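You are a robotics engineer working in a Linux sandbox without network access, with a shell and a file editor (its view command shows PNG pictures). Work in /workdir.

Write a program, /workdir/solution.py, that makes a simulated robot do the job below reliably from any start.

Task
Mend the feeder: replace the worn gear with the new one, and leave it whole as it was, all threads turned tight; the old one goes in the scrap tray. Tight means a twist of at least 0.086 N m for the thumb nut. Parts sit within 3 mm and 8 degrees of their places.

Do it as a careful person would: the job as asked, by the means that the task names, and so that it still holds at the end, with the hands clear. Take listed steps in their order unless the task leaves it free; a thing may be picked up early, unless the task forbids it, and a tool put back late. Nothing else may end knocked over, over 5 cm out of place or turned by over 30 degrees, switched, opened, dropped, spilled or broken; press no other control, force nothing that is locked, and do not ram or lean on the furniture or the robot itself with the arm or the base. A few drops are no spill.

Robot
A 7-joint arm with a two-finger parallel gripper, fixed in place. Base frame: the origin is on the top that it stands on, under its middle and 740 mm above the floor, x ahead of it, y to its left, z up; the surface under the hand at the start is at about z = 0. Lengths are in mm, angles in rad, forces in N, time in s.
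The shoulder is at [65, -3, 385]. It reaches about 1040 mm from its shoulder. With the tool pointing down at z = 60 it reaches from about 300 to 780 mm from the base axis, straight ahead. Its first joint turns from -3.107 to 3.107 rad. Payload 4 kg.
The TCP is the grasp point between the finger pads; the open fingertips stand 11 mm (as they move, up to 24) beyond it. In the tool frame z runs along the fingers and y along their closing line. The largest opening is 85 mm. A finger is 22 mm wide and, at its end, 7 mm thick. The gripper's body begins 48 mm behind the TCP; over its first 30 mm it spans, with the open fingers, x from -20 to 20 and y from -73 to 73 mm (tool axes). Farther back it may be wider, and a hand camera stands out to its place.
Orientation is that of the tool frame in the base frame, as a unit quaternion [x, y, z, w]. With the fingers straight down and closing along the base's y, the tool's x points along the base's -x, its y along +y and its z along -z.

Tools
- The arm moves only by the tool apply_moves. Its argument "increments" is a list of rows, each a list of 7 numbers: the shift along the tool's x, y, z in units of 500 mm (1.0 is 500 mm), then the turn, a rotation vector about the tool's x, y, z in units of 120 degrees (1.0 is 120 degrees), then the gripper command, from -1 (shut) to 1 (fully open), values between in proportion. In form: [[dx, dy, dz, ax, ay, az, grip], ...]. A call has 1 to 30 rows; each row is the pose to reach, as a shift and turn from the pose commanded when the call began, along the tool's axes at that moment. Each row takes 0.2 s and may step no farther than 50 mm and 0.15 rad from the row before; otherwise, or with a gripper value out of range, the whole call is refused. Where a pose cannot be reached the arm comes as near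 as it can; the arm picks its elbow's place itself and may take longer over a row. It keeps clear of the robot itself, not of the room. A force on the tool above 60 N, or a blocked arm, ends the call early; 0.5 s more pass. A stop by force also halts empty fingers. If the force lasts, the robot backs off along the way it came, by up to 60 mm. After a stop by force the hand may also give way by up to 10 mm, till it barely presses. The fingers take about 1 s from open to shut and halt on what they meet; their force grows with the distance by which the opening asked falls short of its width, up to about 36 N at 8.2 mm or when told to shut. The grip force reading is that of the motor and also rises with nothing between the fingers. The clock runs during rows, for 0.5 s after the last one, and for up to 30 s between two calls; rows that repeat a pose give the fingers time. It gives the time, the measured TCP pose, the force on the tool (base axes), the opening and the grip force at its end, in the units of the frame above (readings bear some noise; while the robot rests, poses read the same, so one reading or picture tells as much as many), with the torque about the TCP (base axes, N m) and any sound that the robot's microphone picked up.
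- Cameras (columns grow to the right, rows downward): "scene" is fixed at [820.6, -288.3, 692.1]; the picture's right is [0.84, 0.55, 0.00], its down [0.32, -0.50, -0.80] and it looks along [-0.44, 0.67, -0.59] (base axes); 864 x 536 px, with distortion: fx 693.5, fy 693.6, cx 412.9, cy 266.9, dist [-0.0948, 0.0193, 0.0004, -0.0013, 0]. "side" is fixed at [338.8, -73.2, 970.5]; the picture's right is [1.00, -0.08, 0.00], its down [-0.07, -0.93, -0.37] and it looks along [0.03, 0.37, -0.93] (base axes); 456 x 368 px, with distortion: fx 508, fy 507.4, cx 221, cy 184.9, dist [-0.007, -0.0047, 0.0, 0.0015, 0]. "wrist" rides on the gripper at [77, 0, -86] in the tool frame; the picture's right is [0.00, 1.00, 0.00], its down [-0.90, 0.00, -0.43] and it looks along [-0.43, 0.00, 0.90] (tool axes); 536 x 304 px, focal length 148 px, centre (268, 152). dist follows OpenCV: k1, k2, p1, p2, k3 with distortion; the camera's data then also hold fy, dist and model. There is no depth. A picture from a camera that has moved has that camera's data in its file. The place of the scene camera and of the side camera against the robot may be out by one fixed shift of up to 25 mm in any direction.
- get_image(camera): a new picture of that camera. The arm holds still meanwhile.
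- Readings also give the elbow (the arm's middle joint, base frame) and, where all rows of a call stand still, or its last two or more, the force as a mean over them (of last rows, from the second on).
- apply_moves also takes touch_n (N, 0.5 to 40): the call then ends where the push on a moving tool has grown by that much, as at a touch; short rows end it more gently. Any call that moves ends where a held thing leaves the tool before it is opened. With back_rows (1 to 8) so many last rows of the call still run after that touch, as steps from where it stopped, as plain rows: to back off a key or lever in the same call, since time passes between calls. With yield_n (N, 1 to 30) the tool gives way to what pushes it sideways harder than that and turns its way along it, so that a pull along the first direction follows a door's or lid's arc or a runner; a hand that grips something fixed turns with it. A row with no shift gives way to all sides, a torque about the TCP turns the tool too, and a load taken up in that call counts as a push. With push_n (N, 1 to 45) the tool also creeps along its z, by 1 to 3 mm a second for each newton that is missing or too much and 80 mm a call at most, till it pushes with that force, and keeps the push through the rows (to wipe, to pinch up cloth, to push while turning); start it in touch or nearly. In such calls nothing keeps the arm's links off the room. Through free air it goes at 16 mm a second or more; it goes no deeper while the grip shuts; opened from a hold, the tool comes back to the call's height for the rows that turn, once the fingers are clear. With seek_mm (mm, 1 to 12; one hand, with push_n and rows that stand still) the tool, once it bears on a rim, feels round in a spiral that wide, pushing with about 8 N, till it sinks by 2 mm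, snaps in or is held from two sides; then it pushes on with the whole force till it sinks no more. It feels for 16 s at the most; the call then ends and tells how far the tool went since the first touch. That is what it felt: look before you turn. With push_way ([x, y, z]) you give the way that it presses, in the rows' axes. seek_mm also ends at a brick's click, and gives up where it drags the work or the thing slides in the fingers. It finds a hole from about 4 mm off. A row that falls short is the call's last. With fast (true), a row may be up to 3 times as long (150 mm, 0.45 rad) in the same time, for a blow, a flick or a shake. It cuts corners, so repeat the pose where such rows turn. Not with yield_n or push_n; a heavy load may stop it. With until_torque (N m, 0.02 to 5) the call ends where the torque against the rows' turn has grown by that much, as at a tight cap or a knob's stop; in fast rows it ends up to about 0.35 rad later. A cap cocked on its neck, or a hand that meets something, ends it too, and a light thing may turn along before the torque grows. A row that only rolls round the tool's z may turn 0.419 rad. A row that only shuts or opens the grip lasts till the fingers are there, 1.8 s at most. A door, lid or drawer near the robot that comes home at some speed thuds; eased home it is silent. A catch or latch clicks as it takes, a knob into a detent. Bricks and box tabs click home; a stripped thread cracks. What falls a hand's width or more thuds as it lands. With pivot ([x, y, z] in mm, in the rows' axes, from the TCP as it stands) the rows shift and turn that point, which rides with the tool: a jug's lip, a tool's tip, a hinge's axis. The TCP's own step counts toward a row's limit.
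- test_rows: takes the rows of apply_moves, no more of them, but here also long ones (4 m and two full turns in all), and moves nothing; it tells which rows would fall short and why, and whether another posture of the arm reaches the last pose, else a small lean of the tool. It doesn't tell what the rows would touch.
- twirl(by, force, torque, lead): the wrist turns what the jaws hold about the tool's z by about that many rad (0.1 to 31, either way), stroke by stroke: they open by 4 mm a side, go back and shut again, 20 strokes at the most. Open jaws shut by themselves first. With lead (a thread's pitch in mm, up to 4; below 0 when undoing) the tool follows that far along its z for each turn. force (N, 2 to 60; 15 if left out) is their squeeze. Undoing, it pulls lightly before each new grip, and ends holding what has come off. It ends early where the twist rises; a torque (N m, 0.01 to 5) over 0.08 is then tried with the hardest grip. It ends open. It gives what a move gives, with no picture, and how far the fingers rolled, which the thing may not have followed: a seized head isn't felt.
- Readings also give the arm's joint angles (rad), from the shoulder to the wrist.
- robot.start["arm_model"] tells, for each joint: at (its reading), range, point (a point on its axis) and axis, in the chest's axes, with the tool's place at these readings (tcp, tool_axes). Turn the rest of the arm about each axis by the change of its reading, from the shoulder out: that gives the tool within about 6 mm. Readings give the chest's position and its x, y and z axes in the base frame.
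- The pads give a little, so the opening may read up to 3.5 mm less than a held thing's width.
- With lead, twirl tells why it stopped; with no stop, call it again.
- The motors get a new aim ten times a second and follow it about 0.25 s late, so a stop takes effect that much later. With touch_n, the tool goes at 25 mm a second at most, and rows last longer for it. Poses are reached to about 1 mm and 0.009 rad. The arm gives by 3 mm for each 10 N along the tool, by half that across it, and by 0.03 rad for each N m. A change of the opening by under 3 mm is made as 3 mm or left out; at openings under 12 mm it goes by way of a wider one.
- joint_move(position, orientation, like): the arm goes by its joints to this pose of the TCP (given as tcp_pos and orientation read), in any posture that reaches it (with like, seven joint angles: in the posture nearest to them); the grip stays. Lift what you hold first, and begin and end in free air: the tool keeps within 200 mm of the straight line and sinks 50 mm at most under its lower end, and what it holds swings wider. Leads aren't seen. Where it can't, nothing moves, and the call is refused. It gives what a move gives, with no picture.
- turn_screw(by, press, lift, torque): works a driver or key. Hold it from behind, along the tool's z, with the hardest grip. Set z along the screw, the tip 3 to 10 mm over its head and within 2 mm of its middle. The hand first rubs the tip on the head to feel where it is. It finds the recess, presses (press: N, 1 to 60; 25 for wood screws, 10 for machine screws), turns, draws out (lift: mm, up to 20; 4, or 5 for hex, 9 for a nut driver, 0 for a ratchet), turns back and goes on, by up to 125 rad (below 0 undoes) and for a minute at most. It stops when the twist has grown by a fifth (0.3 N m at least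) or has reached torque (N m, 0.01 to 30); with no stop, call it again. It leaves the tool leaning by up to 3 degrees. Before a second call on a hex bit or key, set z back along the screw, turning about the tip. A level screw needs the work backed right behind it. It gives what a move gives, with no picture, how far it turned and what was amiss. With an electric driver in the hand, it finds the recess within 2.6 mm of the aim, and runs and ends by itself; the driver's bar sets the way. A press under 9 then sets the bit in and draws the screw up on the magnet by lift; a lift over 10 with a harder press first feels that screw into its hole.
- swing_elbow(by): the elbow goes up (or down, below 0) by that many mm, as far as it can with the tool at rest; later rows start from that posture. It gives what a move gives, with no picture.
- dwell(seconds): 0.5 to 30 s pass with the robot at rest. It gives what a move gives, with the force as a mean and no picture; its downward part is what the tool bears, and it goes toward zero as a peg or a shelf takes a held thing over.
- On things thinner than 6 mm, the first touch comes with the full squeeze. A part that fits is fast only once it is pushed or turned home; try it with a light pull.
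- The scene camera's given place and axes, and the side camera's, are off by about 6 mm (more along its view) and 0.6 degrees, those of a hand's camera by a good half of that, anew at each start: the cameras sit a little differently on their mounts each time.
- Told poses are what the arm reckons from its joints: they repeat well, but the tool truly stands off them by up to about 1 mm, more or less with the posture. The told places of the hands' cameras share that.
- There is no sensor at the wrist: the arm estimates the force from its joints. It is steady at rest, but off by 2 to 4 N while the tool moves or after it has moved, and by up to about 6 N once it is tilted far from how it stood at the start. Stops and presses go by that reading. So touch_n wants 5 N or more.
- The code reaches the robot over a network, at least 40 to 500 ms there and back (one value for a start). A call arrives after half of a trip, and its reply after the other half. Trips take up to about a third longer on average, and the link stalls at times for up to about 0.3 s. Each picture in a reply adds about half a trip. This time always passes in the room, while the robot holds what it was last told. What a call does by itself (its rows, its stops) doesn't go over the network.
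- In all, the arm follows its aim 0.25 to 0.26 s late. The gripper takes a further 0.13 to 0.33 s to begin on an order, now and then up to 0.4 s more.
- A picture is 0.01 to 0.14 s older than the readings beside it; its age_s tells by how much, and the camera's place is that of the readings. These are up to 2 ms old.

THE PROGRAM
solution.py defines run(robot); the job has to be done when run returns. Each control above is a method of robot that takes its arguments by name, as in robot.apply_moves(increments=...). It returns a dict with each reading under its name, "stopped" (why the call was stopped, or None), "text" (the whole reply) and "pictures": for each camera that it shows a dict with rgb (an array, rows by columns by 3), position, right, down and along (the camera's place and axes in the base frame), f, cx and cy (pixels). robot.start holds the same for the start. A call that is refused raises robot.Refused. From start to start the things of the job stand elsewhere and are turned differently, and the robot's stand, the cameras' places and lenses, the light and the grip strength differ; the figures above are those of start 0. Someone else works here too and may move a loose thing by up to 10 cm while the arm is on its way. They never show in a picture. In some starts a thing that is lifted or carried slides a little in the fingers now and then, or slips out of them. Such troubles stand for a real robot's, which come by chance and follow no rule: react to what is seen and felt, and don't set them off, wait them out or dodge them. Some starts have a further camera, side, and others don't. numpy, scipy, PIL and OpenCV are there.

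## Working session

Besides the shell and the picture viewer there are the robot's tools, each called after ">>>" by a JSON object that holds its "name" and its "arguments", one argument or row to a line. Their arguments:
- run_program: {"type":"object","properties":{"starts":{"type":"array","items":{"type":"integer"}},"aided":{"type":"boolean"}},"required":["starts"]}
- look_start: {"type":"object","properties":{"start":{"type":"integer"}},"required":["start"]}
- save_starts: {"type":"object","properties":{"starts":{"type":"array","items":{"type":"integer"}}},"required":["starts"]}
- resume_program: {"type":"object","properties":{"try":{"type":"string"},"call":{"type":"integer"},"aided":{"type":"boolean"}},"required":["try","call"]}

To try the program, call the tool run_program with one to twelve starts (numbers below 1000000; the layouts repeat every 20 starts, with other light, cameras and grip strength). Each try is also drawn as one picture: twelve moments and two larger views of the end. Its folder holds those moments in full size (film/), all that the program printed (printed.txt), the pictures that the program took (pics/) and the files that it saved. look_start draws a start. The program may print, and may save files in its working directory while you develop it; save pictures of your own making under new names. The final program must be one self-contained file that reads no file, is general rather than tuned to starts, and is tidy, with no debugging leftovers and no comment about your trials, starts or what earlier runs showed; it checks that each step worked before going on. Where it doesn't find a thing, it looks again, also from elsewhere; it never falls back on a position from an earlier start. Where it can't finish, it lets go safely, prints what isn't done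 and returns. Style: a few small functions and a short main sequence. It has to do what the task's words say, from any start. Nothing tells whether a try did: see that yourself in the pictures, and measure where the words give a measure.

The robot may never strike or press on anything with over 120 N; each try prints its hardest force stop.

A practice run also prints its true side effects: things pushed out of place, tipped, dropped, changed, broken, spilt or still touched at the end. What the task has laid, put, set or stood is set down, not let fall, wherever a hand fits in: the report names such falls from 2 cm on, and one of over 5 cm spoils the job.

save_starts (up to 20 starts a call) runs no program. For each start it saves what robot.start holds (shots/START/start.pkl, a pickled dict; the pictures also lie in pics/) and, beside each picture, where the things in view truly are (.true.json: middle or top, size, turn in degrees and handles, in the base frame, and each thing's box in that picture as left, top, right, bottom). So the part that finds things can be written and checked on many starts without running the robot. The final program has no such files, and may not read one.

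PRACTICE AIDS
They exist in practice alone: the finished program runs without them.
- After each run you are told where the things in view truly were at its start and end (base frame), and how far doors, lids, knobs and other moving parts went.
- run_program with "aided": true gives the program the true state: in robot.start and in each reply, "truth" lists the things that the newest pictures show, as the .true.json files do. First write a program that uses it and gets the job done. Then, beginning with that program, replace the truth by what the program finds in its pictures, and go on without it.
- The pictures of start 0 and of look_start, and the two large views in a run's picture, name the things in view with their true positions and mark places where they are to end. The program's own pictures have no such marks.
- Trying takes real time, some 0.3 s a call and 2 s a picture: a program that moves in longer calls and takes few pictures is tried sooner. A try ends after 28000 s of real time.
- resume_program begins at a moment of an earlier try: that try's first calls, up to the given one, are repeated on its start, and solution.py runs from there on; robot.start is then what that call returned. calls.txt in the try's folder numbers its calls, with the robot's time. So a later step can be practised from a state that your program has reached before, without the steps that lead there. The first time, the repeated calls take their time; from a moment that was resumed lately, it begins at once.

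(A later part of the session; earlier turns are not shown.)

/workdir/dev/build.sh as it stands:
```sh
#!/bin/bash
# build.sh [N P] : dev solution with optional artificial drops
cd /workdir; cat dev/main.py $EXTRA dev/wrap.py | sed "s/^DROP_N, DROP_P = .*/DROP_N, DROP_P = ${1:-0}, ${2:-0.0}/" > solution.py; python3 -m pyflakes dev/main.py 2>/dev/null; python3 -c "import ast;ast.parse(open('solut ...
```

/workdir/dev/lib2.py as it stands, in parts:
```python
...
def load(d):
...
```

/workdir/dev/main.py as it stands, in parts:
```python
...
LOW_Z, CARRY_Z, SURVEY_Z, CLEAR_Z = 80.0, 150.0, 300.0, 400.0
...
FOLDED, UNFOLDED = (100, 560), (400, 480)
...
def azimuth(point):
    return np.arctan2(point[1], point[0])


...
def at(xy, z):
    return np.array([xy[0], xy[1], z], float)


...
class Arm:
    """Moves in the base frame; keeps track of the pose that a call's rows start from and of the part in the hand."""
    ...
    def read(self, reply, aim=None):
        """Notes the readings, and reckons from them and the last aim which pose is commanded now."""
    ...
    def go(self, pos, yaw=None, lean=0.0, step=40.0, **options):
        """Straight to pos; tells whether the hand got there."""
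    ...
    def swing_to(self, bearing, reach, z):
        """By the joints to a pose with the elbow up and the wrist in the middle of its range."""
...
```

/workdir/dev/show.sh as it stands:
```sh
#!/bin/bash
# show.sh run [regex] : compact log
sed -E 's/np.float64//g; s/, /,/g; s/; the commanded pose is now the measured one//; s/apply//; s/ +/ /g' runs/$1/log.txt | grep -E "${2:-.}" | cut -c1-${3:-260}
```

>>> {"name": "run_program", "arguments": {
  "starts": [22,2,42,62,82,102,122,142,162,182,63,83],
  "aided": true
}}

```text
start 22: the program ran to its end; ended at 59 s after 43 calls; force stops 0; side effects: none; picture: runs/039_start22/film.png
truly, at the start (base frame, mm): new gear middle [124.0, 350.0, 8.0], turned -2.0 degrees; cooling fan middle [7.0, 431.0, 81.0], turned 45.0 degrees; thumb nut middle [7.0, 453.0, 98.0], turned 45.0 degrees; thumb nut middle [7.0, 409.0, 98.0], turned 45.0 degrees; scrap tray top [67.0, 640.0, 4.0], turned 45.0 degrees
truly, at the end (base frame, mm): new gear middle [124.0, 350.0, 8.0], turned -2.0 degrees; cooling fan middle [7.0, 431.0, 80.0], turned 45.0 degrees; thumb nut middle [7.0, 453.0, 98.0], turned 45.0 degrees; thumb nut middle [7.0, 409.0, 98.0], turned 45.0 degrees; scrap tray top [67.0, 640.0, 4.0], turned 45.0 degrees; scrap tray middle [67.0, 640.0, 13.0], turned 45.0 degrees; leaflet middle [-276.0, 449.0, 133.0], turned 60.0 degrees
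[  7.  431.3] True [ 1.3  0.8 -0.7  1.8  0.7  0.8 -0.7]
[  7.  431.3] True [ 1.5  0.6 -0.3  1.9  0.3  0.6 -0.4]

start 2: the program ran to its end; ended at 71 s after 46 calls; force stops 0; side effects: none; picture: runs/039_start2/film.png
truly, at the start (base frame, mm): new gear middle [124.0, 350.0, 8.0], turned -2.0 degrees; cooling fan middle [7.0, 431.0, 81.0], turned 45.0 degrees; thumb nut middle [7.0, 453.0, 98.0], turned 45.0 degrees; thumb nut middle [7.0, 409.0, 98.0], turned 45.0 degrees; worn gear middle [7.0, 431.0, 59.0], turned 45.0 degrees; scrap tray top [67.0, 640.0, 4.0], turned 45.0 degrees; leaflet middle [-276.0, 449.0, 133.0], turned 60.0 degrees
truly, at the end (base frame, mm): new gear middle [124.0, 350.0, 8.0], turned -2.0 degrees; cooling fan middle [7.0, 431.0, 80.0], turned 45.0 degrees; thumb nut middle [7.0, 453.0, 98.0], turned 45.0 degrees; thumb nut middle [7.0, 409.0, 98.0], turned 45.0 degrees; worn gear middle [7.0, 431.0, 59.0], turned 45.0 degrees; scrap tray top [67.0, 640.0, 4.0], turned 45.0 degrees; scrap tray middle [67.0, 640.0, 13.0], turned 45.0 degrees; leaflet middle [-276.0, 449.0, 133.0], turned 60.0 degrees
[  7.  430.3] True [ 1.4  0.7 -0.4  1.8  0.5  0.7 -0.5]
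[  7.  430.3] True [ 1.4  0.7 -0.4  2.   0.5  0.6 -0.6]

start 42: the program ran to its end; ended at 61 s after 42 calls; force stops 0; side effects: none; picture: runs/039_start42/film.png
truly, at the start (base frame, mm): new gear middle [124.0, 350.0, 8.0], turned -2.0 degrees; cooling fan middle [7.0, 431.0, 81.0], turned 45.0 degrees; thumb nut middle [7.0, 453.0, 98.0], turned 45.0 degrees; thumb nut middle [7.0, 409.0, 98.0], turned 45.0 degrees; scrap tray top [67.0, 640.0, 4.0], turned 45.0 degrees; scrap tray middle [67.0, 640.0, 13.0], turned 45.0 degrees
truly, at the end (base frame, mm): new gear middle [124.0, 350.0, 8.0], turned -2.0 degrees; cooling fan middle [7.0, 431.0, 80.0], turned 45.0 degrees; thumb nut middle [7.0, 453.0, 98.0], turned 45.0 degrees; thumb nut middle [7.0, 409.0, 98.0], turned 45.0 degrees; scrap tray top [67.0, 640.0, 4.0], turned 45.0 degrees; scrap tray middle [67.0, 640.0, 13.0], turned 45.0 degrees; leaflet middle [-276.0, 449.0, 133.0], turned 60.0 degrees
[  6.8 431.4] True [ 1.3  0.8 -0.7  1.8  0.7  0.8 -0.7]
[  6.8 431.4] True [ 1.5  0.6 -0.3  1.9  0.3  0.6 -0.4]

start 62: the program ran to its end; ended at 64 s after 43 calls; force stops 0; side effects: none; picture: runs/039_start62/film.png
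truly, at the start (base frame, mm): new gear middle [124.0, 350.0, 8.0], turned -2.0 degrees; cooling fan middle [7.0, 431.0, 81.0], turned 45.0 degrees; thumb nut middle [7.0, 453.0, 98.0], turned 45.0 degrees; thumb nut middle [7.0, 409.0, 98.0], turned 45.0 degrees; scrap tray top [67.0, 640.0, 4.0], turned 45.0 degrees
truly, at the end (base frame, mm): new gear middle [124.0, 350.0, 8.0], turned -2.0 degrees; cooling fan middle [7.0, 431.0, 80.0], turned 45.0 degrees; thumb nut middle [7.0, 453.0, 98.0], turned 45.0 degrees; thumb nut middle [7.0, 409.0, 98.0], turned 45.0 degrees; scrap tray top [67.0, 640.0, 4.0], turned 45.0 degrees; scrap tray middle [67.0, 640.0, 13.0], turned 45.0 degrees; leaflet middle [-276.0, 449.0, 133.0], turned 60.0 degrees
[  7.1 431.4] True [ 1.3  0.8 -0.6  1.8  0.7  0.8 -0.7]
[  7.1 431.4] True [ 1.5  0.7 -0.3  1.9  0.3  0.6 -0.4]

start 82: the program ran to its end; ended at 62 s after 42 calls; force stops 0; side effects: none; picture: runs/039_start82/film.png
truly, at the start (base frame, mm): new gear middle [124.0, 350.0, 8.0], turned -2.0 degrees; cooling fan middle [7.0, 431.0, 81.0], turned 45.0 degrees; thumb nut middle [7.0, 453.0, 98.0], turned 45.0 degrees; thumb nut middle [7.0, 409.0, 98.0], turned 45.0 degrees; scrap tray top [67.0, 640.0, 4.0], turned 45.0 degrees; leaflet middle [-276.0, 449.0, 133.0], turned 60.0 degrees
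truly, at the end (base frame, mm): new gear middle [124.0, 350.0, 8.0], turned -2.0 degrees; cooling fan middle [7.0, 431.0, 80.0], turned 45.0 degrees; thumb nut middle [7.0, 453.0, 98.0], turned 45.0 degrees; thumb nut middle [7.0, 409.0, 98.0], turned 45.0 degrees; scrap tray top [67.0, 640.0, 4.0], turned 45.0 degrees; scrap tray middle [67.0, 640.0, 13.0], turned 45.0 degrees; leaflet middle [-276.0, 449.0, 133.0], turned 60.0 degrees
[  6.9 430.9] True [ 1.3  0.8 -0.7  1.8  0.7  0.8 -0.7]
[  6.9 430.9] True [ 1.5  0.6 -0.3  2.   0.3  0.6 -0.4]

start 102: the program ran to its end; ended at 59 s after 41 calls; force stops 0; side effects: none; picture: runs/039_start102/film.png
truly, at the start (base frame, mm): new gear middle [124.0, 350.0, 8.0], turned -2.0 degrees; cooling fan middle [7.0, 431.0, 81.0], turned 45.0 degrees; thumb nut middle [7.0, 453.0, 98.0], turned 45.0 degrees; thumb nut middle [7.0, 409.0, 98.0], turned 45.0 degrees; scrap tray top [67.0, 640.0, 4.0], turned 45.0 degrees; scrap tray middle [67.0, 640.0, 13.0], turned 45.0 degrees; leaflet middle [-276.0, 449.0, 133.0], turned 60.0 degrees
truly, at the end (base frame, mm): new gear middle [124.0, 350.0, 8.0], turned -2.0 degrees; cooling fan middle [7.0, 431.0, 80.0], turned 45.0 degrees; thumb nut middle [7.0, 453.0, 98.0], turned 45.0 degrees; thumb nut middle [7.0, 409.0, 98.0], turned 45.0 degrees; scrap tray top [67.0, 640.0, 4.0], turned 45.0 degrees; scrap tray middle [67.0, 640.0, 13.0], turned 45.0 degrees; leaflet middle [-276.0, 449.0, 133.0], turned 60.0 degrees
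[  7.5 431.6] True [ 1.3  0.8 -0.6  1.8  0.6  0.8 -0.7]
[  7.5 431.6] True [ 1.6  0.6 -0.1  2.   0.1  0.6 -0.2]

start 122: the program ran to its end; ended at 68 s after 41 calls; force stops 0; side effects: none; picture: runs/039_start122/film.png
truly, at the start (base frame, mm): new gear middle [124.0, 350.0, 8.0], turned -2.0 degrees; cooling fan middle [7.0, 431.0, 81.0], turned 45.0 degrees; thumb nut middle [7.0, 453.0, 98.0], turned 45.0 degrees; thumb nut middle [7.0, 409.0, 98.0], turned 45.0 degrees; scrap tray top [67.0, 640.0, 4.0], turned 45.0 degrees; leaflet middle [-276.0, 449.0, 133.0], turned 60.0 degrees; scrap tray middle [67.0, 640.0, 13.0], turned 45.0 degrees
truly, at the end (base frame, mm): new gear middle [124.0, 350.0, 8.0], turned -2.0 degrees; cooling fan middle [7.0, 431.0, 81.0], turned 45.0 degrees; thumb nut middle [7.0, 453.0, 98.0], turned 45.0 degrees; thumb nut middle [7.0, 409.0, 98.0], turned 45.0 degrees; scrap tray top [67.0, 640.0, 4.0], turned 45.0 degrees
ure_feeder
    raise Failed("the feeder was not found")
<run_path>.Failed: the feeder was not found

start 142: the program ran to its end; ended at 60 s after 43 calls; force stops 0; side effects: none; picture: runs/039_start142/film.png
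truly, at the start (base frame, mm): new gear middle [124.0, 350.0, 8.0], turned -2.0 degrees; cooling fan middle [7.0, 431.0, 81.0], turned 45.0 degrees; thumb nut middle [7.0, 453.0, 98.0], turned 45.0 degrees; thumb nut middle [7.0, 409.0, 98.0], turned 45.0 degrees; scrap tray top [67.0, 640.0, 4.0], turned 45.0 degrees
truly, at the end (base frame, mm): new gear middle [124.0, 350.0, 8.0], turned -2.0 degrees; cooling fan middle [7.0, 431.0, 80.0], turned 45.0 degrees; thumb nut middle [7.0, 453.0, 98.0], turned 45.0 degrees; thumb nut middle [7.0, 409.0, 98.0], turned 45.0 degrees; scrap tray top [67.0, 640.0, 4.0], turned 45.0 degrees; scrap tray middle [67.0, 640.0, 13.0], turned 45.0 degrees; leaflet middle [-276.0, 449.0, 133.0], turned 60.0 degrees
[  6.6 431.4] True [ 1.3  0.8 -0.6  1.8  0.6  0.8 -0.7]
[  6.6 431.4] True [ 1.6  0.6 -0.2  2.   0.2  0.6 -0.3]

start 162: the program ran to its end; ended at 71 s after 46 calls; force stops 0; side effects: none; picture: runs/039_start162/film.png
truly, at the start (base frame, mm): new gear middle [124.0, 350.0, 8.0], turned -2.0 degrees; cooling fan middle [7.0, 431.0, 81.0], turned 45.0 degrees; thumb nut middle [7.0, 453.0, 98.0], turned 45.0 degrees; thumb nut middle [7.0, 409.0, 98.0], turned 45.0 degrees; scrap tray top [67.0, 640.0, 4.0], turned 45.0 degrees; leaflet middle [-276.0, 449.0, 133.0], turned 60.0 degrees
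truly, at the end (base frame, mm): new gear middle [124.0, 350.0, 8.0], turned -2.0 degrees; cooling fan middle [7.0, 431.0, 80.0], turned 45.0 degrees; thumb nut middle [7.0, 453.0, 98.0], turned 45.0 degrees; thumb nut middle [7.0, 409.0, 98.0], turned 45.0 degrees; scrap tray top [67.0, 640.0, 4.0], turned 45.0 degrees; scrap tray middle [67.0, 640.0, 13.0], turned 45.0 degrees; leaflet middle [-276.0, 449.0, 133.0], turned 60.0 degrees
[  6.4 431.2] True [ 1.3  0.8 -0.6  1.8  0.6  0.8 -0.7]
[  6.4 431.2] True [ 1.6  0.6 -0.1  2.   0.1  0.6 -0.3]

start 182: the program ran to its end; ended at 58 s after 42 calls; force stops 0; side effects: none; picture: runs/039_start182/film.png
truly, at the start (base frame, mm): new gear middle [124.0, 350.0, 8.0], turned -2.0 degrees; cooling fan middle [7.0, 431.0, 81.0], turned 45.0 degrees; thumb nut middle [7.0, 453.0, 98.0], turned 45.0 degrees; thumb nut middle [7.0, 409.0, 98.0], turned 45.0 degrees; scrap tray top [67.0, 640.0, 4.0], turned 45.0 degrees; leaflet middle [-276.0, 449.0, 133.0], turned 60.0 degrees; scrap tray middle [67.0, 640.0, 13.0], turned 45.0 degrees
truly, at the end (base frame, mm): new gear middle [124.0, 350.0, 8.0], turned -2.0 degrees; cooling fan middle [7.0, 431.0, 80.0], turned 45.0 degrees; thumb nut middle [7.0, 453.0, 98.0], turned 45.0 degrees; thumb nut middle [7.0, 409.0, 98.0], turned 45.0 degrees; scrap tray top [67.0, 640.0, 4.0], turned 45.0 degrees; scrap tray middle [67.0, 640.0, 13.0], turned 45.0 degrees; leaflet middle [-276.0, 449.0, 133.0], turned 60.0 degrees
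[  7.3 431.4] True [ 1.3  0.8 -0.6  1.8  0.7  0.8 -0.7]
[  7.3 431.4] True [ 1.5  0.6 -0.3  2.   0.3  0.6 -0.4]

start 63: the program ran to its end; ended at 58 s after 37 calls; force stops 0; side effects: none; picture: runs/039_start63/film.png
truly, at the start (base frame, mm): new gear middle [161.0, 439.0, 8.0], turned -26.0 degrees; cooling fan middle [148.0, 573.0, 81.0], turned 45.0 degrees; thumb nut middle [148.0, 595.0, 98.0], turned 45.0 degrees; thumb nut middle [148.0, 551.0, 98.0], turned 45.0 degrees; scrap tray top [319.0, 610.0, 4.0], turned -71.0 degrees; leaflet middle [-137.0, 580.0, 133.0], turned 31.0 degrees; scrap tray middle [319.0, 610.0, 13.0], turned -71.0 degrees
truly, at the end (base frame, mm): new gear middle [161.0, 439.0, 8.0], turned -26.0 degrees; cooling fan middle [148.0, 573.0, 80.0], turned 45.0 degrees; thumb nut middle [148.0, 595.0, 98.0], turned 45.0 degrees; thumb nut middle [148.0, 551.0, 98.0], turned 45.0 degrees; scrap tray top [319.0, 610.0, 4.0], turned -71.0 degrees; scrap tray middle [319.0, 610.0, 13.0], turned -71.0 degrees; leaflet middle [-137.0, 580.0, 133.0], turned 31.0 degrees
[148.3 571.7] True [ 1.4  0.9 -0.1  1.2  0.1  1.  -0.2]
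[148.3 571.7] True [ 1.3  0.9 -0.1  1.4  0.1  0.9 -0.2]

start 83: the program ran to its end; ended at 63 s after 37 calls; force stops 0; side effects: none; picture: runs/039_start83/film.png
truly, at the start (base frame, mm): new gear middle [161.0, 439.0, 8.0], turned -26.0 degrees; cooling fan middle [148.0, 573.0, 81.0], turned 45.0 degrees; thumb nut middle [148.0, 595.0, 98.0], turned 45.0 degrees; thumb nut middle [148.0, 551.0, 98.0], turned 45.0 degrees; scrap tray top [319.0, 610.0, 4.0], turned -71.0 degrees; scrap tray middle [319.0, 610.0, 13.0], turned -71.0 degrees; leaflet middle [-137.0, 580.0, 133.0], turned 31.0 degrees
truly, at the end (base frame, mm): new gear middle [161.0, 439.0, 8.0], turned -26.0 degrees; cooling fan middle [148.0, 573.0, 80.0], turned 45.0 degrees; thumb nut middle [148.0, 595.0, 98.0], turned 45.0 degrees; thumb nut middle [148.0, 551.0, 98.0], turned 45.0 degrees; scrap tray top [319.0, 610.0, 4.0], turned -71.0 degrees; scrap tray middle [319.0, 610.0, 13.0], turned -71.0 degrees; leaflet middle [-137.0, 580.0, 133.0], turned 31.0 degrees
[147.9 572.9] True [ 1.4  0.9 -0.   1.2  0.   1.  -0.1]
[147.9 572.9] True [ 1.4  0.9 -0.   1.4  0.   0.9 -0.1]
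```

```bash
cd /workdir; dev/show.sh 039_start122 '.' 210 | head -60
```

```text
 1 2 hoist<feeder_sightings<measure_feeder t2 p[-109.4,472.8,379.0] y-180.0 tl[-0.1 0.5] F[0.0,-1.2,-1.2] Tz0.18 w85.1/0 j3 -0.4 j7 1.1 STOP stopped in row 2: the arm was blocked (arm near the robot's body)
 MORE {'the forearm leant on something,up to 7 N': ''}
joint_move swing_to<hoist<feeder_sightings REFUSED it found no way there; nothing moved
 2 joint0 swing_to<hoist<feeder_sightings t6 p[253.2,349.9,480.5] y60.9 tl[0. 0.] F[0.6,-1.8,0.2] Tz-0.05 w85.1/0 j3 0.1 j7 0.0 
joint_move swing_to<hoist<feeder_sightings REFUSED it found no way there; nothing moved
 3 7 hoist<feeder_sightings<measure_feeder t8 p[67.2,396.5,415.0] y88.7 tl[ 0.2 -0.2] F[2.4,-1.1,-0.8] Tz0.01 w85.1/0 j3 -0.2 j7 -0.1 STOP stopped in row 7: the arm was blocked (arm near the robot's body)
 4 v001 plate_below<feeder_sightings<measure_feeder ('new',124,350,8,-2,0) ('cool',7,431,81,45,0) ('thum',7,453,98,45,0) ('thum',7,409,98,45,0)
 5 1 hoist<feeder_sightings<measure_feeder t10 p[68.3,396.5,400.5] y88.5 tl[ 0.2 -0.3] F[-0.7,-1.4,0.6] Tz0.01 w85.1/0 j3 -0.2 j7 -0.1 
joint_move swing_to<hoist<feeder_sightings REFUSED it found no way there; nothing moved
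 6 joint0 swing_to<hoist<feeder_sightings t13 p[246.5,353.8,479.9] y62.3 tl[0.1 0.1] F[-0.4,0.0,-1.1] Tz0.05 w85.1/0 j3 -0.0 j7 -0.0 
joint_move swing_to<hoist<feeder_sightings REFUSED it found no way there; nothing moved
 7 7 hoist<feeder_sightings<measure_feeder t17 p[14.4,416.7,401.1] y96.1 tl[-0. 0.2] F[0.3,-0.9,-0.1] Tz0.09 w85.1/0 j3 -0.4 j7 -0.1 
 8 v002 plate_below<feeder_sightings<measure_feeder ('new',124,350,8,-2,0) ('cool',7,431,81,45,0) ('thum',7,453,98,45,0) ('thum',7,409,98,45,0)
 9 3 feeder_sightings<measure_feeder<map_bench t20 p[13.0,353.4,310.3] y96.1 tl[-0. 0.2] F[1.7,-1.3,-0.8] Tz-0.03 w85.1/0 j3 -0.4 j7 -0.2 
 10 v003 plate_below<feeder_sightings<measure_feeder ('new',124,350,8,-2,0) ('cool',7,431,81,45,0) ('thum',7,453,98,45,0) ('thum',7,409,98,45,0) ('scra',67,640,13,45,0)
 11 19 measure_feeder<map_bench t22 p[10.3,383.0,276.5] y48.4 tl[-0.1 -0.2] F[-1.2,-1.6,-1.3] Tz0.12 w85.1/0 j3 -0.2 j7 -0.9 STOP stopped in row 9: the arm was blocked (arm near the robot's body)
 12 4 hoist<feeder_sightings<measure_feeder t24 p[10.8,382.7,291.9] y48.4 tl[-0.1 -0.2] F[0.2,-1.3,-1.4] Tz-0.03 w85.1/0 j3 -0.2 j7 -0.9 STOP stopped in row 2: the arm was blocked (arm near the robot's body)
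joint_move swing_to<hoist<feeder_sightings REFUSED it found no way there; nothing moved
 13 joint0 swing_to<hoist<feeder_sightings t28 p[245.4,355.1,479.7] y62.3 tl[0. 0.2] F[1.0,0.5,0.5] Tz-0.04 w85.1/0 j3 0.0 j7 0.0 
joint_move swing_to<hoist<feeder_sightings REFUSED it found no way there; nothing moved
 14 7 hoist<feeder_sightings<measure_feeder t30 p[69.1,411.3,420.3] y88.1 tl[ 0.2 -0.1] F[1.5,1.3,-1.4] Tz0.09 w85.1/0 j3 -0.2 j7 -0.1 STOP stopped in row 7: the arm was blocked (arm near the robot's body)
 15 v004 plate_below<feeder_sightings<measure_feeder ('new',124,350,8,-2,0) ('cool',7,431,81,45,0) ('thum',7,453,98,45,0) ('thum',7,409,98,45,0)
 16 4 feeder_sightings<measure_feeder<map_bench t32 p[3.3,352.3,310.8] y87.9 tl[ 0.2 -0. ] F[1.6,-1.2,-1.4] Tz0.14 w85.1/0 j3 -0.3 j7 -0.3 
 17 v005 plate_below<feeder_sightings<measure_feeder ('new',124,350,8,-2,0) ('cool',7,431,81,45,0) ('thum',7,453,98,45,0) ('thum',7,409,98,45,0) ('scra',67,640,13,45,0)
 18 18 measure_feeder<map_bench t35 p[5.1,374.4,285.2] y54.3 tl[-0.2 -0.2] F[1.5,-0.1,-1.6] Tz0.03 w85.1/0 j3 -0.2 j7 -0.9 STOP stopped in row 7: the arm was blocked (arm near the robot's body)
 19 3 hoist<feeder_sightings<measure_feeder t37 p[4.7,374.3,377.3] y54.4 tl[-0. 0.3] F[0.8,-0.4,-0.3] Tz-0.04 w85.1/0 j3 -0.4 j7 -0.9 STOP stopped in row 3: the arm was blocked (arm near the robot's body)
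 20 joint0 swing_to<hoist<feeder_sightings t40 p[438.8,240.1,399.9] y32.5 tl[ 0. -0.1] F[1.4,0.5,0.3] Tz-0.1 w85.1/0 j3 -0.1 j7 -0.0 
 21 v006 plate_below<feeder_sightings<measure_feeder ('new',124,350,8,-2,0) ('cool',7,431,81,45,0) ('thum',7,453,98,45,0) ('thum',7,409,98,45,0)
 22 1 hoist<feeder_sightings<measure_feeder t42 p[438.6,240.1,399.7] y32.6 tl[ 0. -0.1] F[1.5,0.4,0.2] Tz-0.08 w85.1/0 j3 -0.1 j7 -0.0 
 23 joint0 swing_to<hoist<feeder_sightings t45 p[477.5,-148.1,399.7] y-19.5 tl[-0.2 0.2] F[1.1,0.1,-0.7] Tz0.11 w85.1/0 j3 0.1 j7 0.0 
 24 v007 plate_below<feeder_sightings<measure_feeder ('new',124,350,8,-2,0) ('cool',7,431,81,45,0) ('thum',7,453,98,45,0) ('thum',7,409,98,45,0)
 25 1 hoist<feeder_sightings<measure_feeder t46 p[477.8,-147.0,400.0] y-19.5 tl[ 0.1 -0.4] F[-1.2,0.2,-0.3] Tz0.12 w85.1/0 j3 0.1 j7 0.0 
 26 joint0 swing_to<hoist<feeder_sightings t52 p[181.4,466.7,399.7] y75.2 tl[0.3 0. ] F[0.0,-2.3,-0.3] Tz0.12 w85.1/0 j3 0.1 j7 0.0 
 27 v008 plate_below<feeder_sightings<measure_feeder ('new',124,350,8,-2,0) ('cool',7,431,81,45,0) ('thum',7,453,98,45,0) ('thum',7,409,98,45,0) ('scra',67,640,13,45,0)
 28 7 feeder_sightings<measure_feeder<map_bench t54 p[-14.7,354.4,310.9] y75.6 tl[-0.2 -0.1] F[1.0,-0.3,0.3] Tz0.07 w85.1/0 j3 -0.2 j7 -0.5 
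 29 v009 plate_below<feeder_sightings<measure_feeder ('new',124,350,8,-2,0) ('cool',7,431,81,45,0) ('thum',7,453,98,45,0) ('thum',7,409,98,45,0) ('scra',67,640,13,45,0)
 30 16 measure_feeder<map_bench t57 p[-13.6,361.9,302.9] y66.8 tl[-0.3 -0.1] F[0.5,0.5,-1.4] Tz-0.02 w85.1/0 j3 -0.3 j7 -0.7 STOP stopped in row 3: the arm was blocked (arm near the robot's body)
 31 3 hoist<feeder_sightings<measure_feeder t59 p[-13.6,361.9,401.0] y66.7 tl[-0. 0.3] F[-0.2,1.9,-0.7] Tz-0.02 w85.1/0 j3 -0.7 j7 -0.8 
 32 joint0 swing_to<hoist<feeder_sightings t66 p[270.0,-420.4,399.6] y-63.6 tl[0.1 0.2] F[0.7,0.8,-2.2] Tz0.04 w85.1/0 j3 0.1 j7 0.1 
 33 v010 plate_below<feeder_sightings<measure_feeder ('new',124,350,8,-2,0) ('cool',7,431,81,45,0) ('thum',7,453,98,45,0) ('thum',7,409,98,45,0)
Traceback (most recent call last):
 File "solution.py",line 1145,in run
 _run(_Proxy(robot))
 ~~~~^^^^^^^^^^^^^^^
 File "solution.py",line 1084,in run
 bench = map_bench(arm,parts)
 File "solution.py",line 710,in map_bench
 bench = Bench(*measure_feeder(arm,fan=parts[2]),parts)
 ~~~~~~~~~~~~~~^^^^^^^^^^^^^^^^^^^
 File "solution.py",line 696,in measure_feeder
 raise Failed("the feeder was not found")
<run_path>.Failed: the feeder was not found
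 1 v901 ('new',124,350,8,-2,0) ('cool',7,431,81,45,0) ('thum',7,453,98,45,0) ('thum',7,409,98,45,0)
 2 v902 ('new',124,350,8,-2,0) ('cool',7,431,81,45,0) ('thum',7,453,98,45,0) ('thum',7,409,98,45,0)
```

View /workdir/runs/039_start122/film.png

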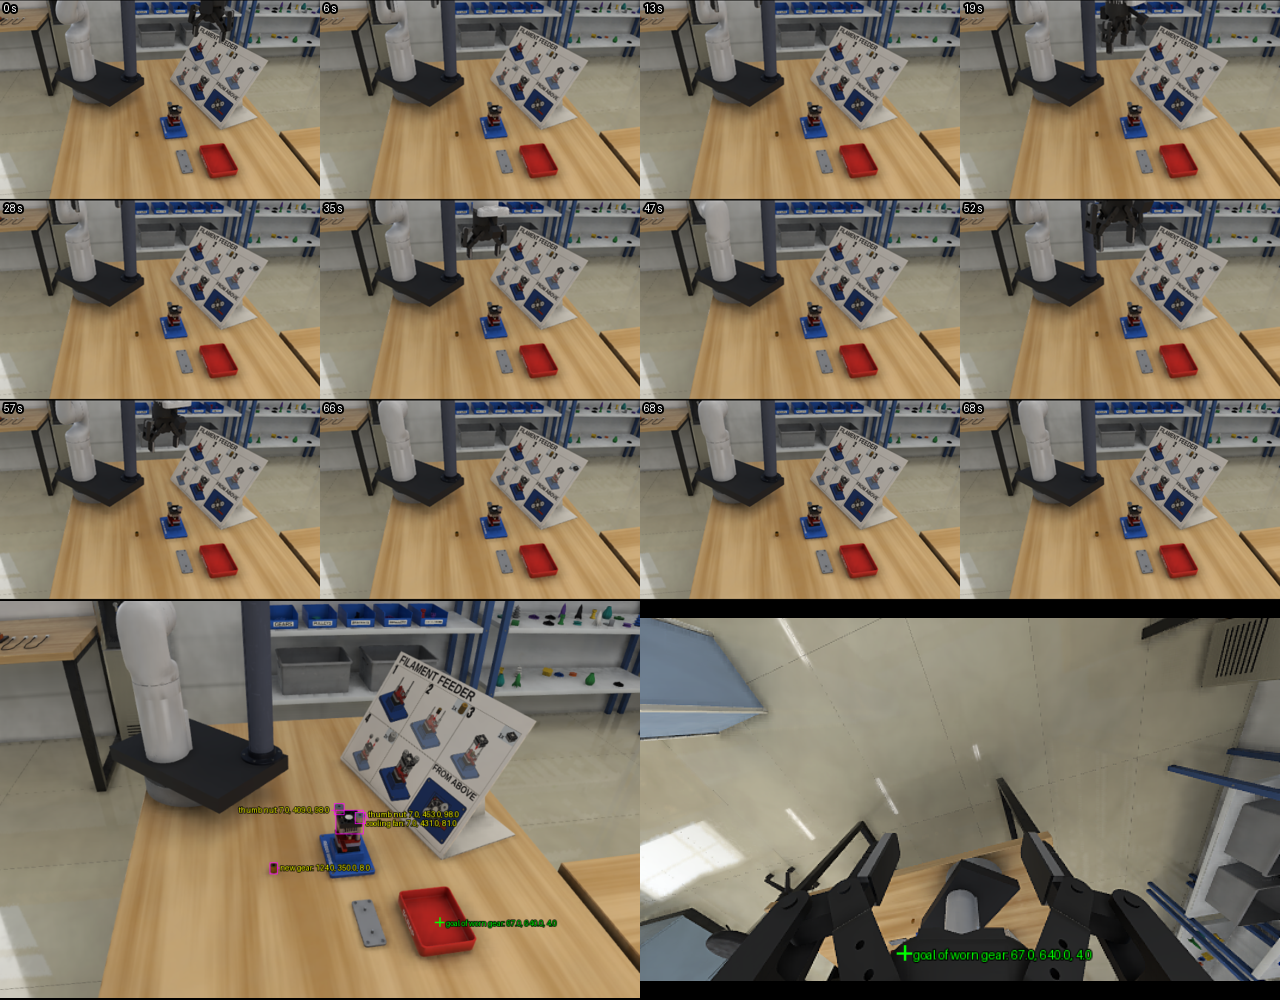

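```bash
cd /workdir; grep -l "near the robot's body" runs/*/log.txt; grep -c "leant" runs/*/log.txt | grep -v ":0"; grep -h "leant" runs/*/log.txt | sort | uniq -c; cat > dev/x13.py <<'EOF'


def run(robot):
    arm = Arm(robot)
    def say(tag):
        t = [l for l in arm.reply['text'].split('\n') if not l.startswith(('clock', 'orient', 'wrist', 'grip', 'finger', 'chest', 'joints allow'))]
        print(tag, ' | '.join(t)[:600])
    say('start')
    arm.go(at(arm.pos, CLEAR_Z), step=8); say('rise')
    goal = np.array([7., 431.])
    print(arm.swing_to(1.08, *UNFOLDED)); say('front')
    print(arm.go(at(goal, CLEAR_Z), 1.68, step=40)); say('sweep')
    print(arm.go(at((13, 353), 310), 1.68, step=40)); say('down')
    print(arm.go(at(goal, 220), azimuth(goal) - 2.1, step=40)); say('turn')
EOF
EXTRA=dev/x13.py dev/build.sh 0 0
```

```text
runs/014_start2/log.txt
runs/039_start122/log.txt
runs/039_start122/log.txt:1
      1       MORE {'the forearm leant on something, up to 7 N': ''}
```

>>> {"name": "run_program", "arguments": {
  "starts": [122],
  "aided": true
}}

```text
start 122: the program ran to its end; ended at 7 s after 5 calls; force stops 0; side effects: none; picture: runs/040_start122/film.png
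truly, at the start (base frame, mm): new gear middle [124.0, 350.0, 8.0], turned -2.0 degrees; cooling fan middle [7.0, 431.0, 81.0], turned 45.0 degrees; thumb nut middle [7.0, 453.0, 98.0], turned 45.0 degrees; thumb nut middle [7.0, 409.0, 98.0], turned 45.0 degrees; scrap tray top [67.0, 640.0, 4.0], turned 45.0 degrees; leaflet middle [-276.0, 449.0, 133.0], turned 60.0 degrees; scrap tray middle [67.0, 640.0, 13.0], turned 45.0 degrees
truly, at the end (base frame, mm): new gear middle [124.0, 350.0, 8.0], turned -2.0 degrees; cooling fan middle [7.0, 431.0, 81.0], turned 45.0 degrees; thumb nut middle [7.0, 453.0, 98.0], turned 45.0 degrees; thumb nut middle [7.0, 409.0, 98.0], turned 45.0 degrees; scrap tray top [67.0, 640.0, 4.0], turned 45.0 degrees; leaflet middle [-276.0, 449.0, 133.0], turned 60.0 degrees; scrap tray middle [67.0, 640.0, 13.0], turned 45.0 degrees
start tcp_pos: [-108.8, 472.6, 337.0] | contact_force: [0.1, 0.3, -0.2] | joint angles: [1.714, 0.536, -0.326, 1.393, 0.175, 1.241, 1.087] | elbow: [35.1, 212.1, 747.8]
rise tcp_pos: [-108.5, 472.6, 336.9] | contact_force: [0.8, -1.1, 0.1] | joint angles: [1.714, 0.538, -0.326, 1.393, 0.175, 1.241, 1.087] | elbow: [35.0, 212.0, 747.1] | stops so far: 1 | stopped in row 2: the arm was blocked (arm near the robot's body); the commanded pose is now the measured one
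True
front tcp_pos: [-61.3, 474.7, 345.2] | contact_force: [0.1, -0.1, -2.0] | joint angles: [1.656, 0.511, -0.284, 1.4, 0.166, 1.274, 1.0] | elbow: [48.0, 204.1, 752.9] | the forearm leant on something, up to 5 N | stops so far: 2 | stopped: the arm was blocked (arm near the robot's body); the commanded pose is now the measured one
False
sweep tcp_pos: [-47.6, 465.2, 356.6] | contact_force: [1.0, -0.4, 0.2] | joint angles: [1.58, 0.478, -0.358, 1.428, 0.185, 1.281, 0.728] | elbow: [64.0, 191.9, 759.0] | stops so far: 3 | stopped in row 4: the arm was blocked (arm near the robot's body); the commanded pose is now the measured one
False
down tcp_pos: [-31.6, 435.9, 344.0] | contact_force: [2.3, -2.5, 0.3] | joint angles: [1.515, 0.421, -0.393, 1.567, 0.18, 1.203, 0.482] | elbow: [74.9, 169.0, 770.1] | stops so far: 4 | stopped in row 4: the arm was blocked (arm near the robot's body); the commanded pose is now the measured one
False
turn tcp_pos: [-28.1, 435.6, 333.5] | contact_force: [0.8, -0.4, 0.0] | joint angles: [1.532, 0.426, -0.344, 1.587, 0.154, 1.175, 0.276] | elbow: [71.9, 171.9, 769.0] | stops so far: 5 | stopped in row 4: the arm was blocked (arm near the robot's body); the commanded pose is now the measured one
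```

```bash
cd /workdir; ls runs/039_start122/pics | head -20; grep -n "near the robot's body" runs/014_start2/log.txt | cut -c1-260; python3 - <<'EOF'
import cv2,numpy as np,json,glob
ims=[]
for r in ('039_start122','039_start22','039_start162'):
    row=[]
    for c in ('scene','side','wrist'):
        f=f'runs/{r}/pics/000_{c}.png'
        im=cv2.imread(f)
        if im is None: im=np.zeros((300,300,3),np.uint8)
        else: print(r,c,json.load(open(f[:-3]+'json'))['position'])
        row.append(cv2.resize(im,(480,320)))
    ims.append(np.hstack(row))
cv2.imwrite('/tmp/a.png',np.vstack(ims))
EOF
```

```text
000_scene.json
000_scene.png
000_side.json
000_side.png
000_wrist.json
000_wrist.png
007_wrist.json
007_wrist.png
014_wrist.json
014_wrist.png
017_wrist.json
017_wrist.png
025_wrist.json
025_wrist.png
027_wrist.json
027_wrist.png
033_wrist.json
033_wrist.png
036_wrist.json
036_wrist.png
29: 19 apply23 measure_feeder t23 p[6.8, 395.4, 196.0] y46.0 tl[-0.4 -0. ] F[-2.6, 0.5, 0.6] Tz0.06 w85.2/0 j3 1.5 j7 0.2   STOP stopped in row 2: the arm was blocked (arm near the robot's body); the commanded pose is now the measured one
039_start122 scene [621.6, 758.3, 593.9]
039_start122 side [438.0, 321.7, 1289.8]
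039_start122 wrist [-186.4, 472.4, 422.7]
039_start22 scene [613.6, 603.0, 721.5]
039_start22 side [15.4, 249.9, 994.1]
039_start22 wrist [165.4, 377.6, 473.0]
039_start162 scene [652.0, 534.4, 710.8]
039_start162 side [257.9, 145.6, 954.5]
039_start162 wrist [-326.1, 282.1, 446.6]
```

View /tmp/a.png

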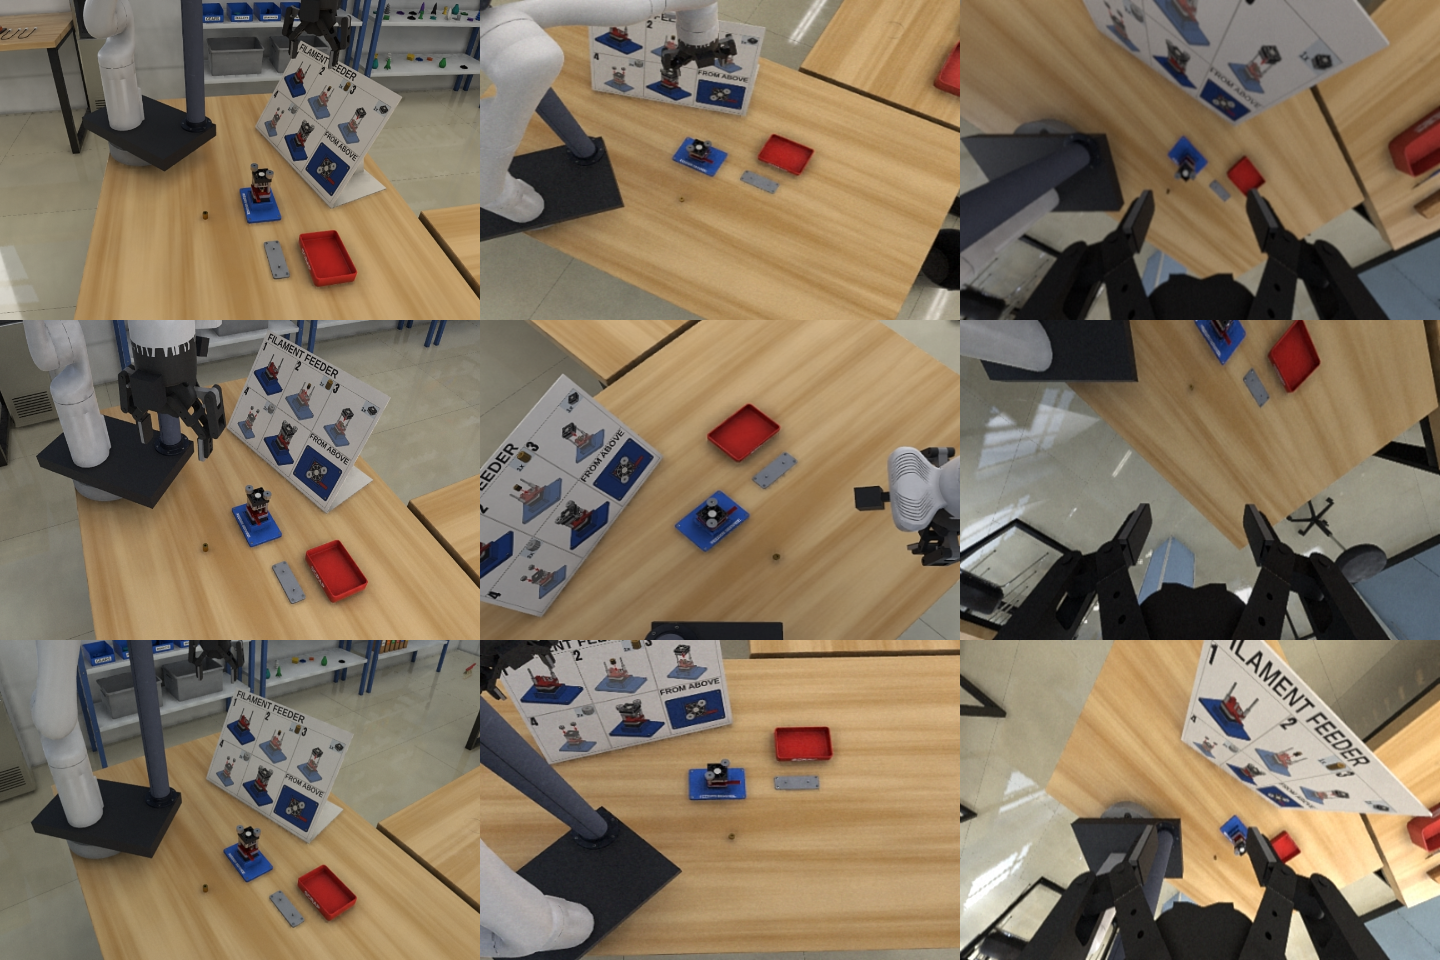

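```bash
cd /workdir; for s in 22 182; do dev/show.sh 039_start$s '.' 120 | grep -v " v0" | sed -E 's/ tl\[[^]]*\]//; s/ F\[[^]]*\] Tz[-0-9.]+//; s/<[a-z_<]*//' | head -24; echo; done; for s in 2 42 62 82 102 142 162 182 63 83; do python3 -c "
import json;print($s, json.load(open('runs/039_start$s/pics/000_wrist.json'))['position'])"; done
```

```text
 1 1 hoist t1 p[243.0,377.6,400.4] y180.0 w85.2/0 j
joint_move swing_to REFUSED it found no way there; nothing moved
 2 joint0 swing_to t8 p[249.4,352.6,479.5] y62.0 w85.2/0 j3 0
joint_move swing_to REFUSED it found no way there; nothing moved
 3 7 hoist t11 p[14.9,423.4,400.9] y96.0 w85.2/0 j3
 4 swing0 raise_elbow t12 p[14.8,423.4,400.9] y96.0 w85.2/0 
 MORE {'out of reach,approached as far as the arm can': 'row 1'}
 6 3 feeder_sightings t14 p[14.1,356.7,310.2] y96.0 w85.2
 8 19 measure_feeder t18 p[6.1,435.0,220.5] y-31.3 w85.2/0 j3 -0.1 j7 -2
 9 3 measure_feeder t19 p[6.2,433.9,140.2] y-31.1 w85.2/0 j3 -0.1 j7 -2.3 
 11 2 measure_feeder t20 p[-49.9,468.4,140.2] y-31.2 w85.2/0 j3 -0.1 j7 -
 13 18 measure_feeder t25 p[6.2,434.7,140.5] y89.4 w85.2/0 j3 -0.6 j7 -0.
 15 2 measure_feeder t26 p[5.6,368.6,139.9] y89.2 w85.2/0 j3 -0.6 j7 -0.9
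 17 18 measure_feeder t30 p[7.3,434.9,139.9] y-150.5 w85.2/0 j3 -1.1 j7
 19 2 measure_feeder t31 p[63.4,466.2,139.7] y-150.6 w85.2/0 j3 -1.1 j7 1
 21 2 survey t32 p[63.3,466.0,200.5] y-150.6 w85.2/0 j3 -1.2 j7 1.3 
 22 9 survey t35 p[53.9,403.5,299.7] y149.1 w85.2/0 j3 -1.1 j7 0.4 
 24 9 survey t37 p[5.6,377.3,300.7] y89.0 w85.2/0 j3 -0.8 j7 -0.5 
 26 9 survey t40 p[-42.2,405.1,299.8] y28.8 w85.2/0 j3 -0.5 j7 -1.5 
 28 swing0 raise_elbow t41 p[-42.1,405.1,300.1] y29.0 w85.2/0 j3
 MORE {'out of reach,approached as far as the arm can': 'row 1'}
 29 9 travel t43 p[7.5,453.4,149.7] y89.0 w29.1/0 j3 -0.6 j7 
 30 3 travel t44 p[7.1,453.2,135.3] y88.9 w29.1/0 j3 -0.6 j7 -0
 31 5 reach_for t46 p[7.8,453.2,119.1] y89.0 w28.8/0 j3 -0.6 j7 -0.7 {'to

 1 3 hoist t2 p[-110.1,471.7,400.4] y179.9 w85.1/0 j
joint_move swing_to REFUSED it found no way there; nothing moved
 2 joint0 swing_to t6 p[237.3,357.9,480.2] y63.3 w85.1/0 j3 -0.
joint_move swing_to REFUSED it found no way there; nothing moved
 3 7 hoist t9 p[2.7,410.9,400.0] y98.3 w85.1/0 j3
 5 3 feeder_sightings t11 p[19.0,354.3,309.2] y98.3 w85.1
 7 19 measure_feeder t16 p[6.1,432.3,219.9] y-31.1 w85.1/0 j3 -0.1 j7 -2
 8 2 measure_feeder t17 p[7.1,432.9,140.5] y-31.2 w85.1/0 j3 -0.1 j7 -2.
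 10 2 measure_feeder t18 p[-48.9,466.0,140.0] y-31.2 w85.1/0 j3 -0.0 j7
 12 18 measure_feeder t22 p[6.8,432.9,139.5] y89.4 w85.1/0 j3 -0.6 j7 -0.7
 14 2 measure_feeder t24 p[5.8,367.1,140.7] y89.4 w85.1/0 j3 -0.6 j7 -0.8 
 16 18 measure_feeder t28 p[6.5,432.9,139.7] y-150.7 w85.1/0 j3 -1.1 j7 
 18 2 measure_feeder t29 p[64.1,464.6,139.8] y-150.5 w85.1/0 j3 -1.1 j7 1
 20 2 survey t31 p[63.3,464.3,200.6] y-150.5 w85.1/0 j3 -1.2 j7 1.3 
 21 9 survey t33 p[54.3,403.5,300.5] y148.9 w85.1/0 j3 -1.1 j7 0.4 
 23 9 survey t36 p[5.6,377.2,299.8] y89.1 w85.1/0 j3 -0.8 j7 -0.5 
 25 9 survey t38 p[-41.2,404.5,299.6] y29.0 w85.1/0 j3 -0.5 j7 -1.5 
 27 swing0 raise_elbow t39 p[-41.1,404.4,299.7] y29.1 w85.1/0 j3 
 MORE {'out of reach,approached as far as the arm can': 'row 1'}
 28 9 travel t42 p[7.9,453.6,150.0] y89.0 w29.2/0 j3 -0.6 j7
 29 4 travel t43 p[7.4,453.6,135.3] y89.0 w29.2/0 j3 -0.6 j7
 30 5 reach_for t45 p[8.2,453.5,119.5] y89.0 w29.2/0 j3 -0.6 j7 -0.7 
 31 1 let_go t46 p[7.2,453.9,119.3] y89.1 w17.8/34 j3 -0.6 j7 -0.7 
 32 1 let_go t48 p[8.0,453.6,119.2] y89.1 w28.9/0 j3 -0.6 j7 -0.7 

2 [-295.5, 305.7, 471.4]
42 [80.9, 431.4, 463.4]
62 [234.1, 305.9, 470.7]
82 [-341.8, 376.1, 400.8]
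102 [-36.8, 457.9, 468.0]
142 [213.5, 356.0, 427.3]
162 [-326.1, 282.1, 446.6]
182 [-187.3, 471.7, 386.6]
63 [74.1, 433.4, 421.3]
83 [86.3, 429.7, 392.5]
```

```bash
cd /workdir; cat > dev/x13.py <<'EOF'


def run(robot):
    arm = Arm(robot)
    def say(tag):
        r = arm.reply
        t = [l for l in r['text'].split('\n') if l.startswith(('stopped', 'the fore', 'out of', 'the '))]
        print(tag, np.round(arm.pos), np.round(r['elbow']), np.round(arm.joints, 2), ' | '.join(t)[:130])
    def swing(by):
        arm.read(robot.swing_elbow(by=by)); say(f'swing {by}')
    say('start')
    arm.go(at(arm.pos, CLEAR_Z)); say('rise')
    swing(-20)
    arm.go(at(arm.pos, CLEAR_Z)); say('rise')
    goal = np.array([7., 431.])
    print(arm.swing_to(1.08, *UNFOLDED)); say('front')
    arm.go(at(goal, CLEAR_Z), 1.68, step=40); say('sweep')
    swing(-20)
    arm.go(at(goal, CLEAR_Z), 1.68, step=40); say('sweep')
    arm.go(at((13, 353), 310), 1.68, step=40); say('down')
    arm.go(at(goal, 220), azimuth(goal) - 2.1, step=40); say('turn')
    arm.go(at(goal, 140)); say('low')
    swing(-20)
    swing(300)
    arm.go(at(goal, 140), azimuth(goal)); say('turn')
    swing(15)
    swing(300)
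    arm.go(at(goal, 140), azimuth(goal) + 2.1); say('turn')
    swing(15)
    swing(300)
EOF
EXTRA=dev/x13.py dev/build.sh 0 0
```

```text
(no output)
```

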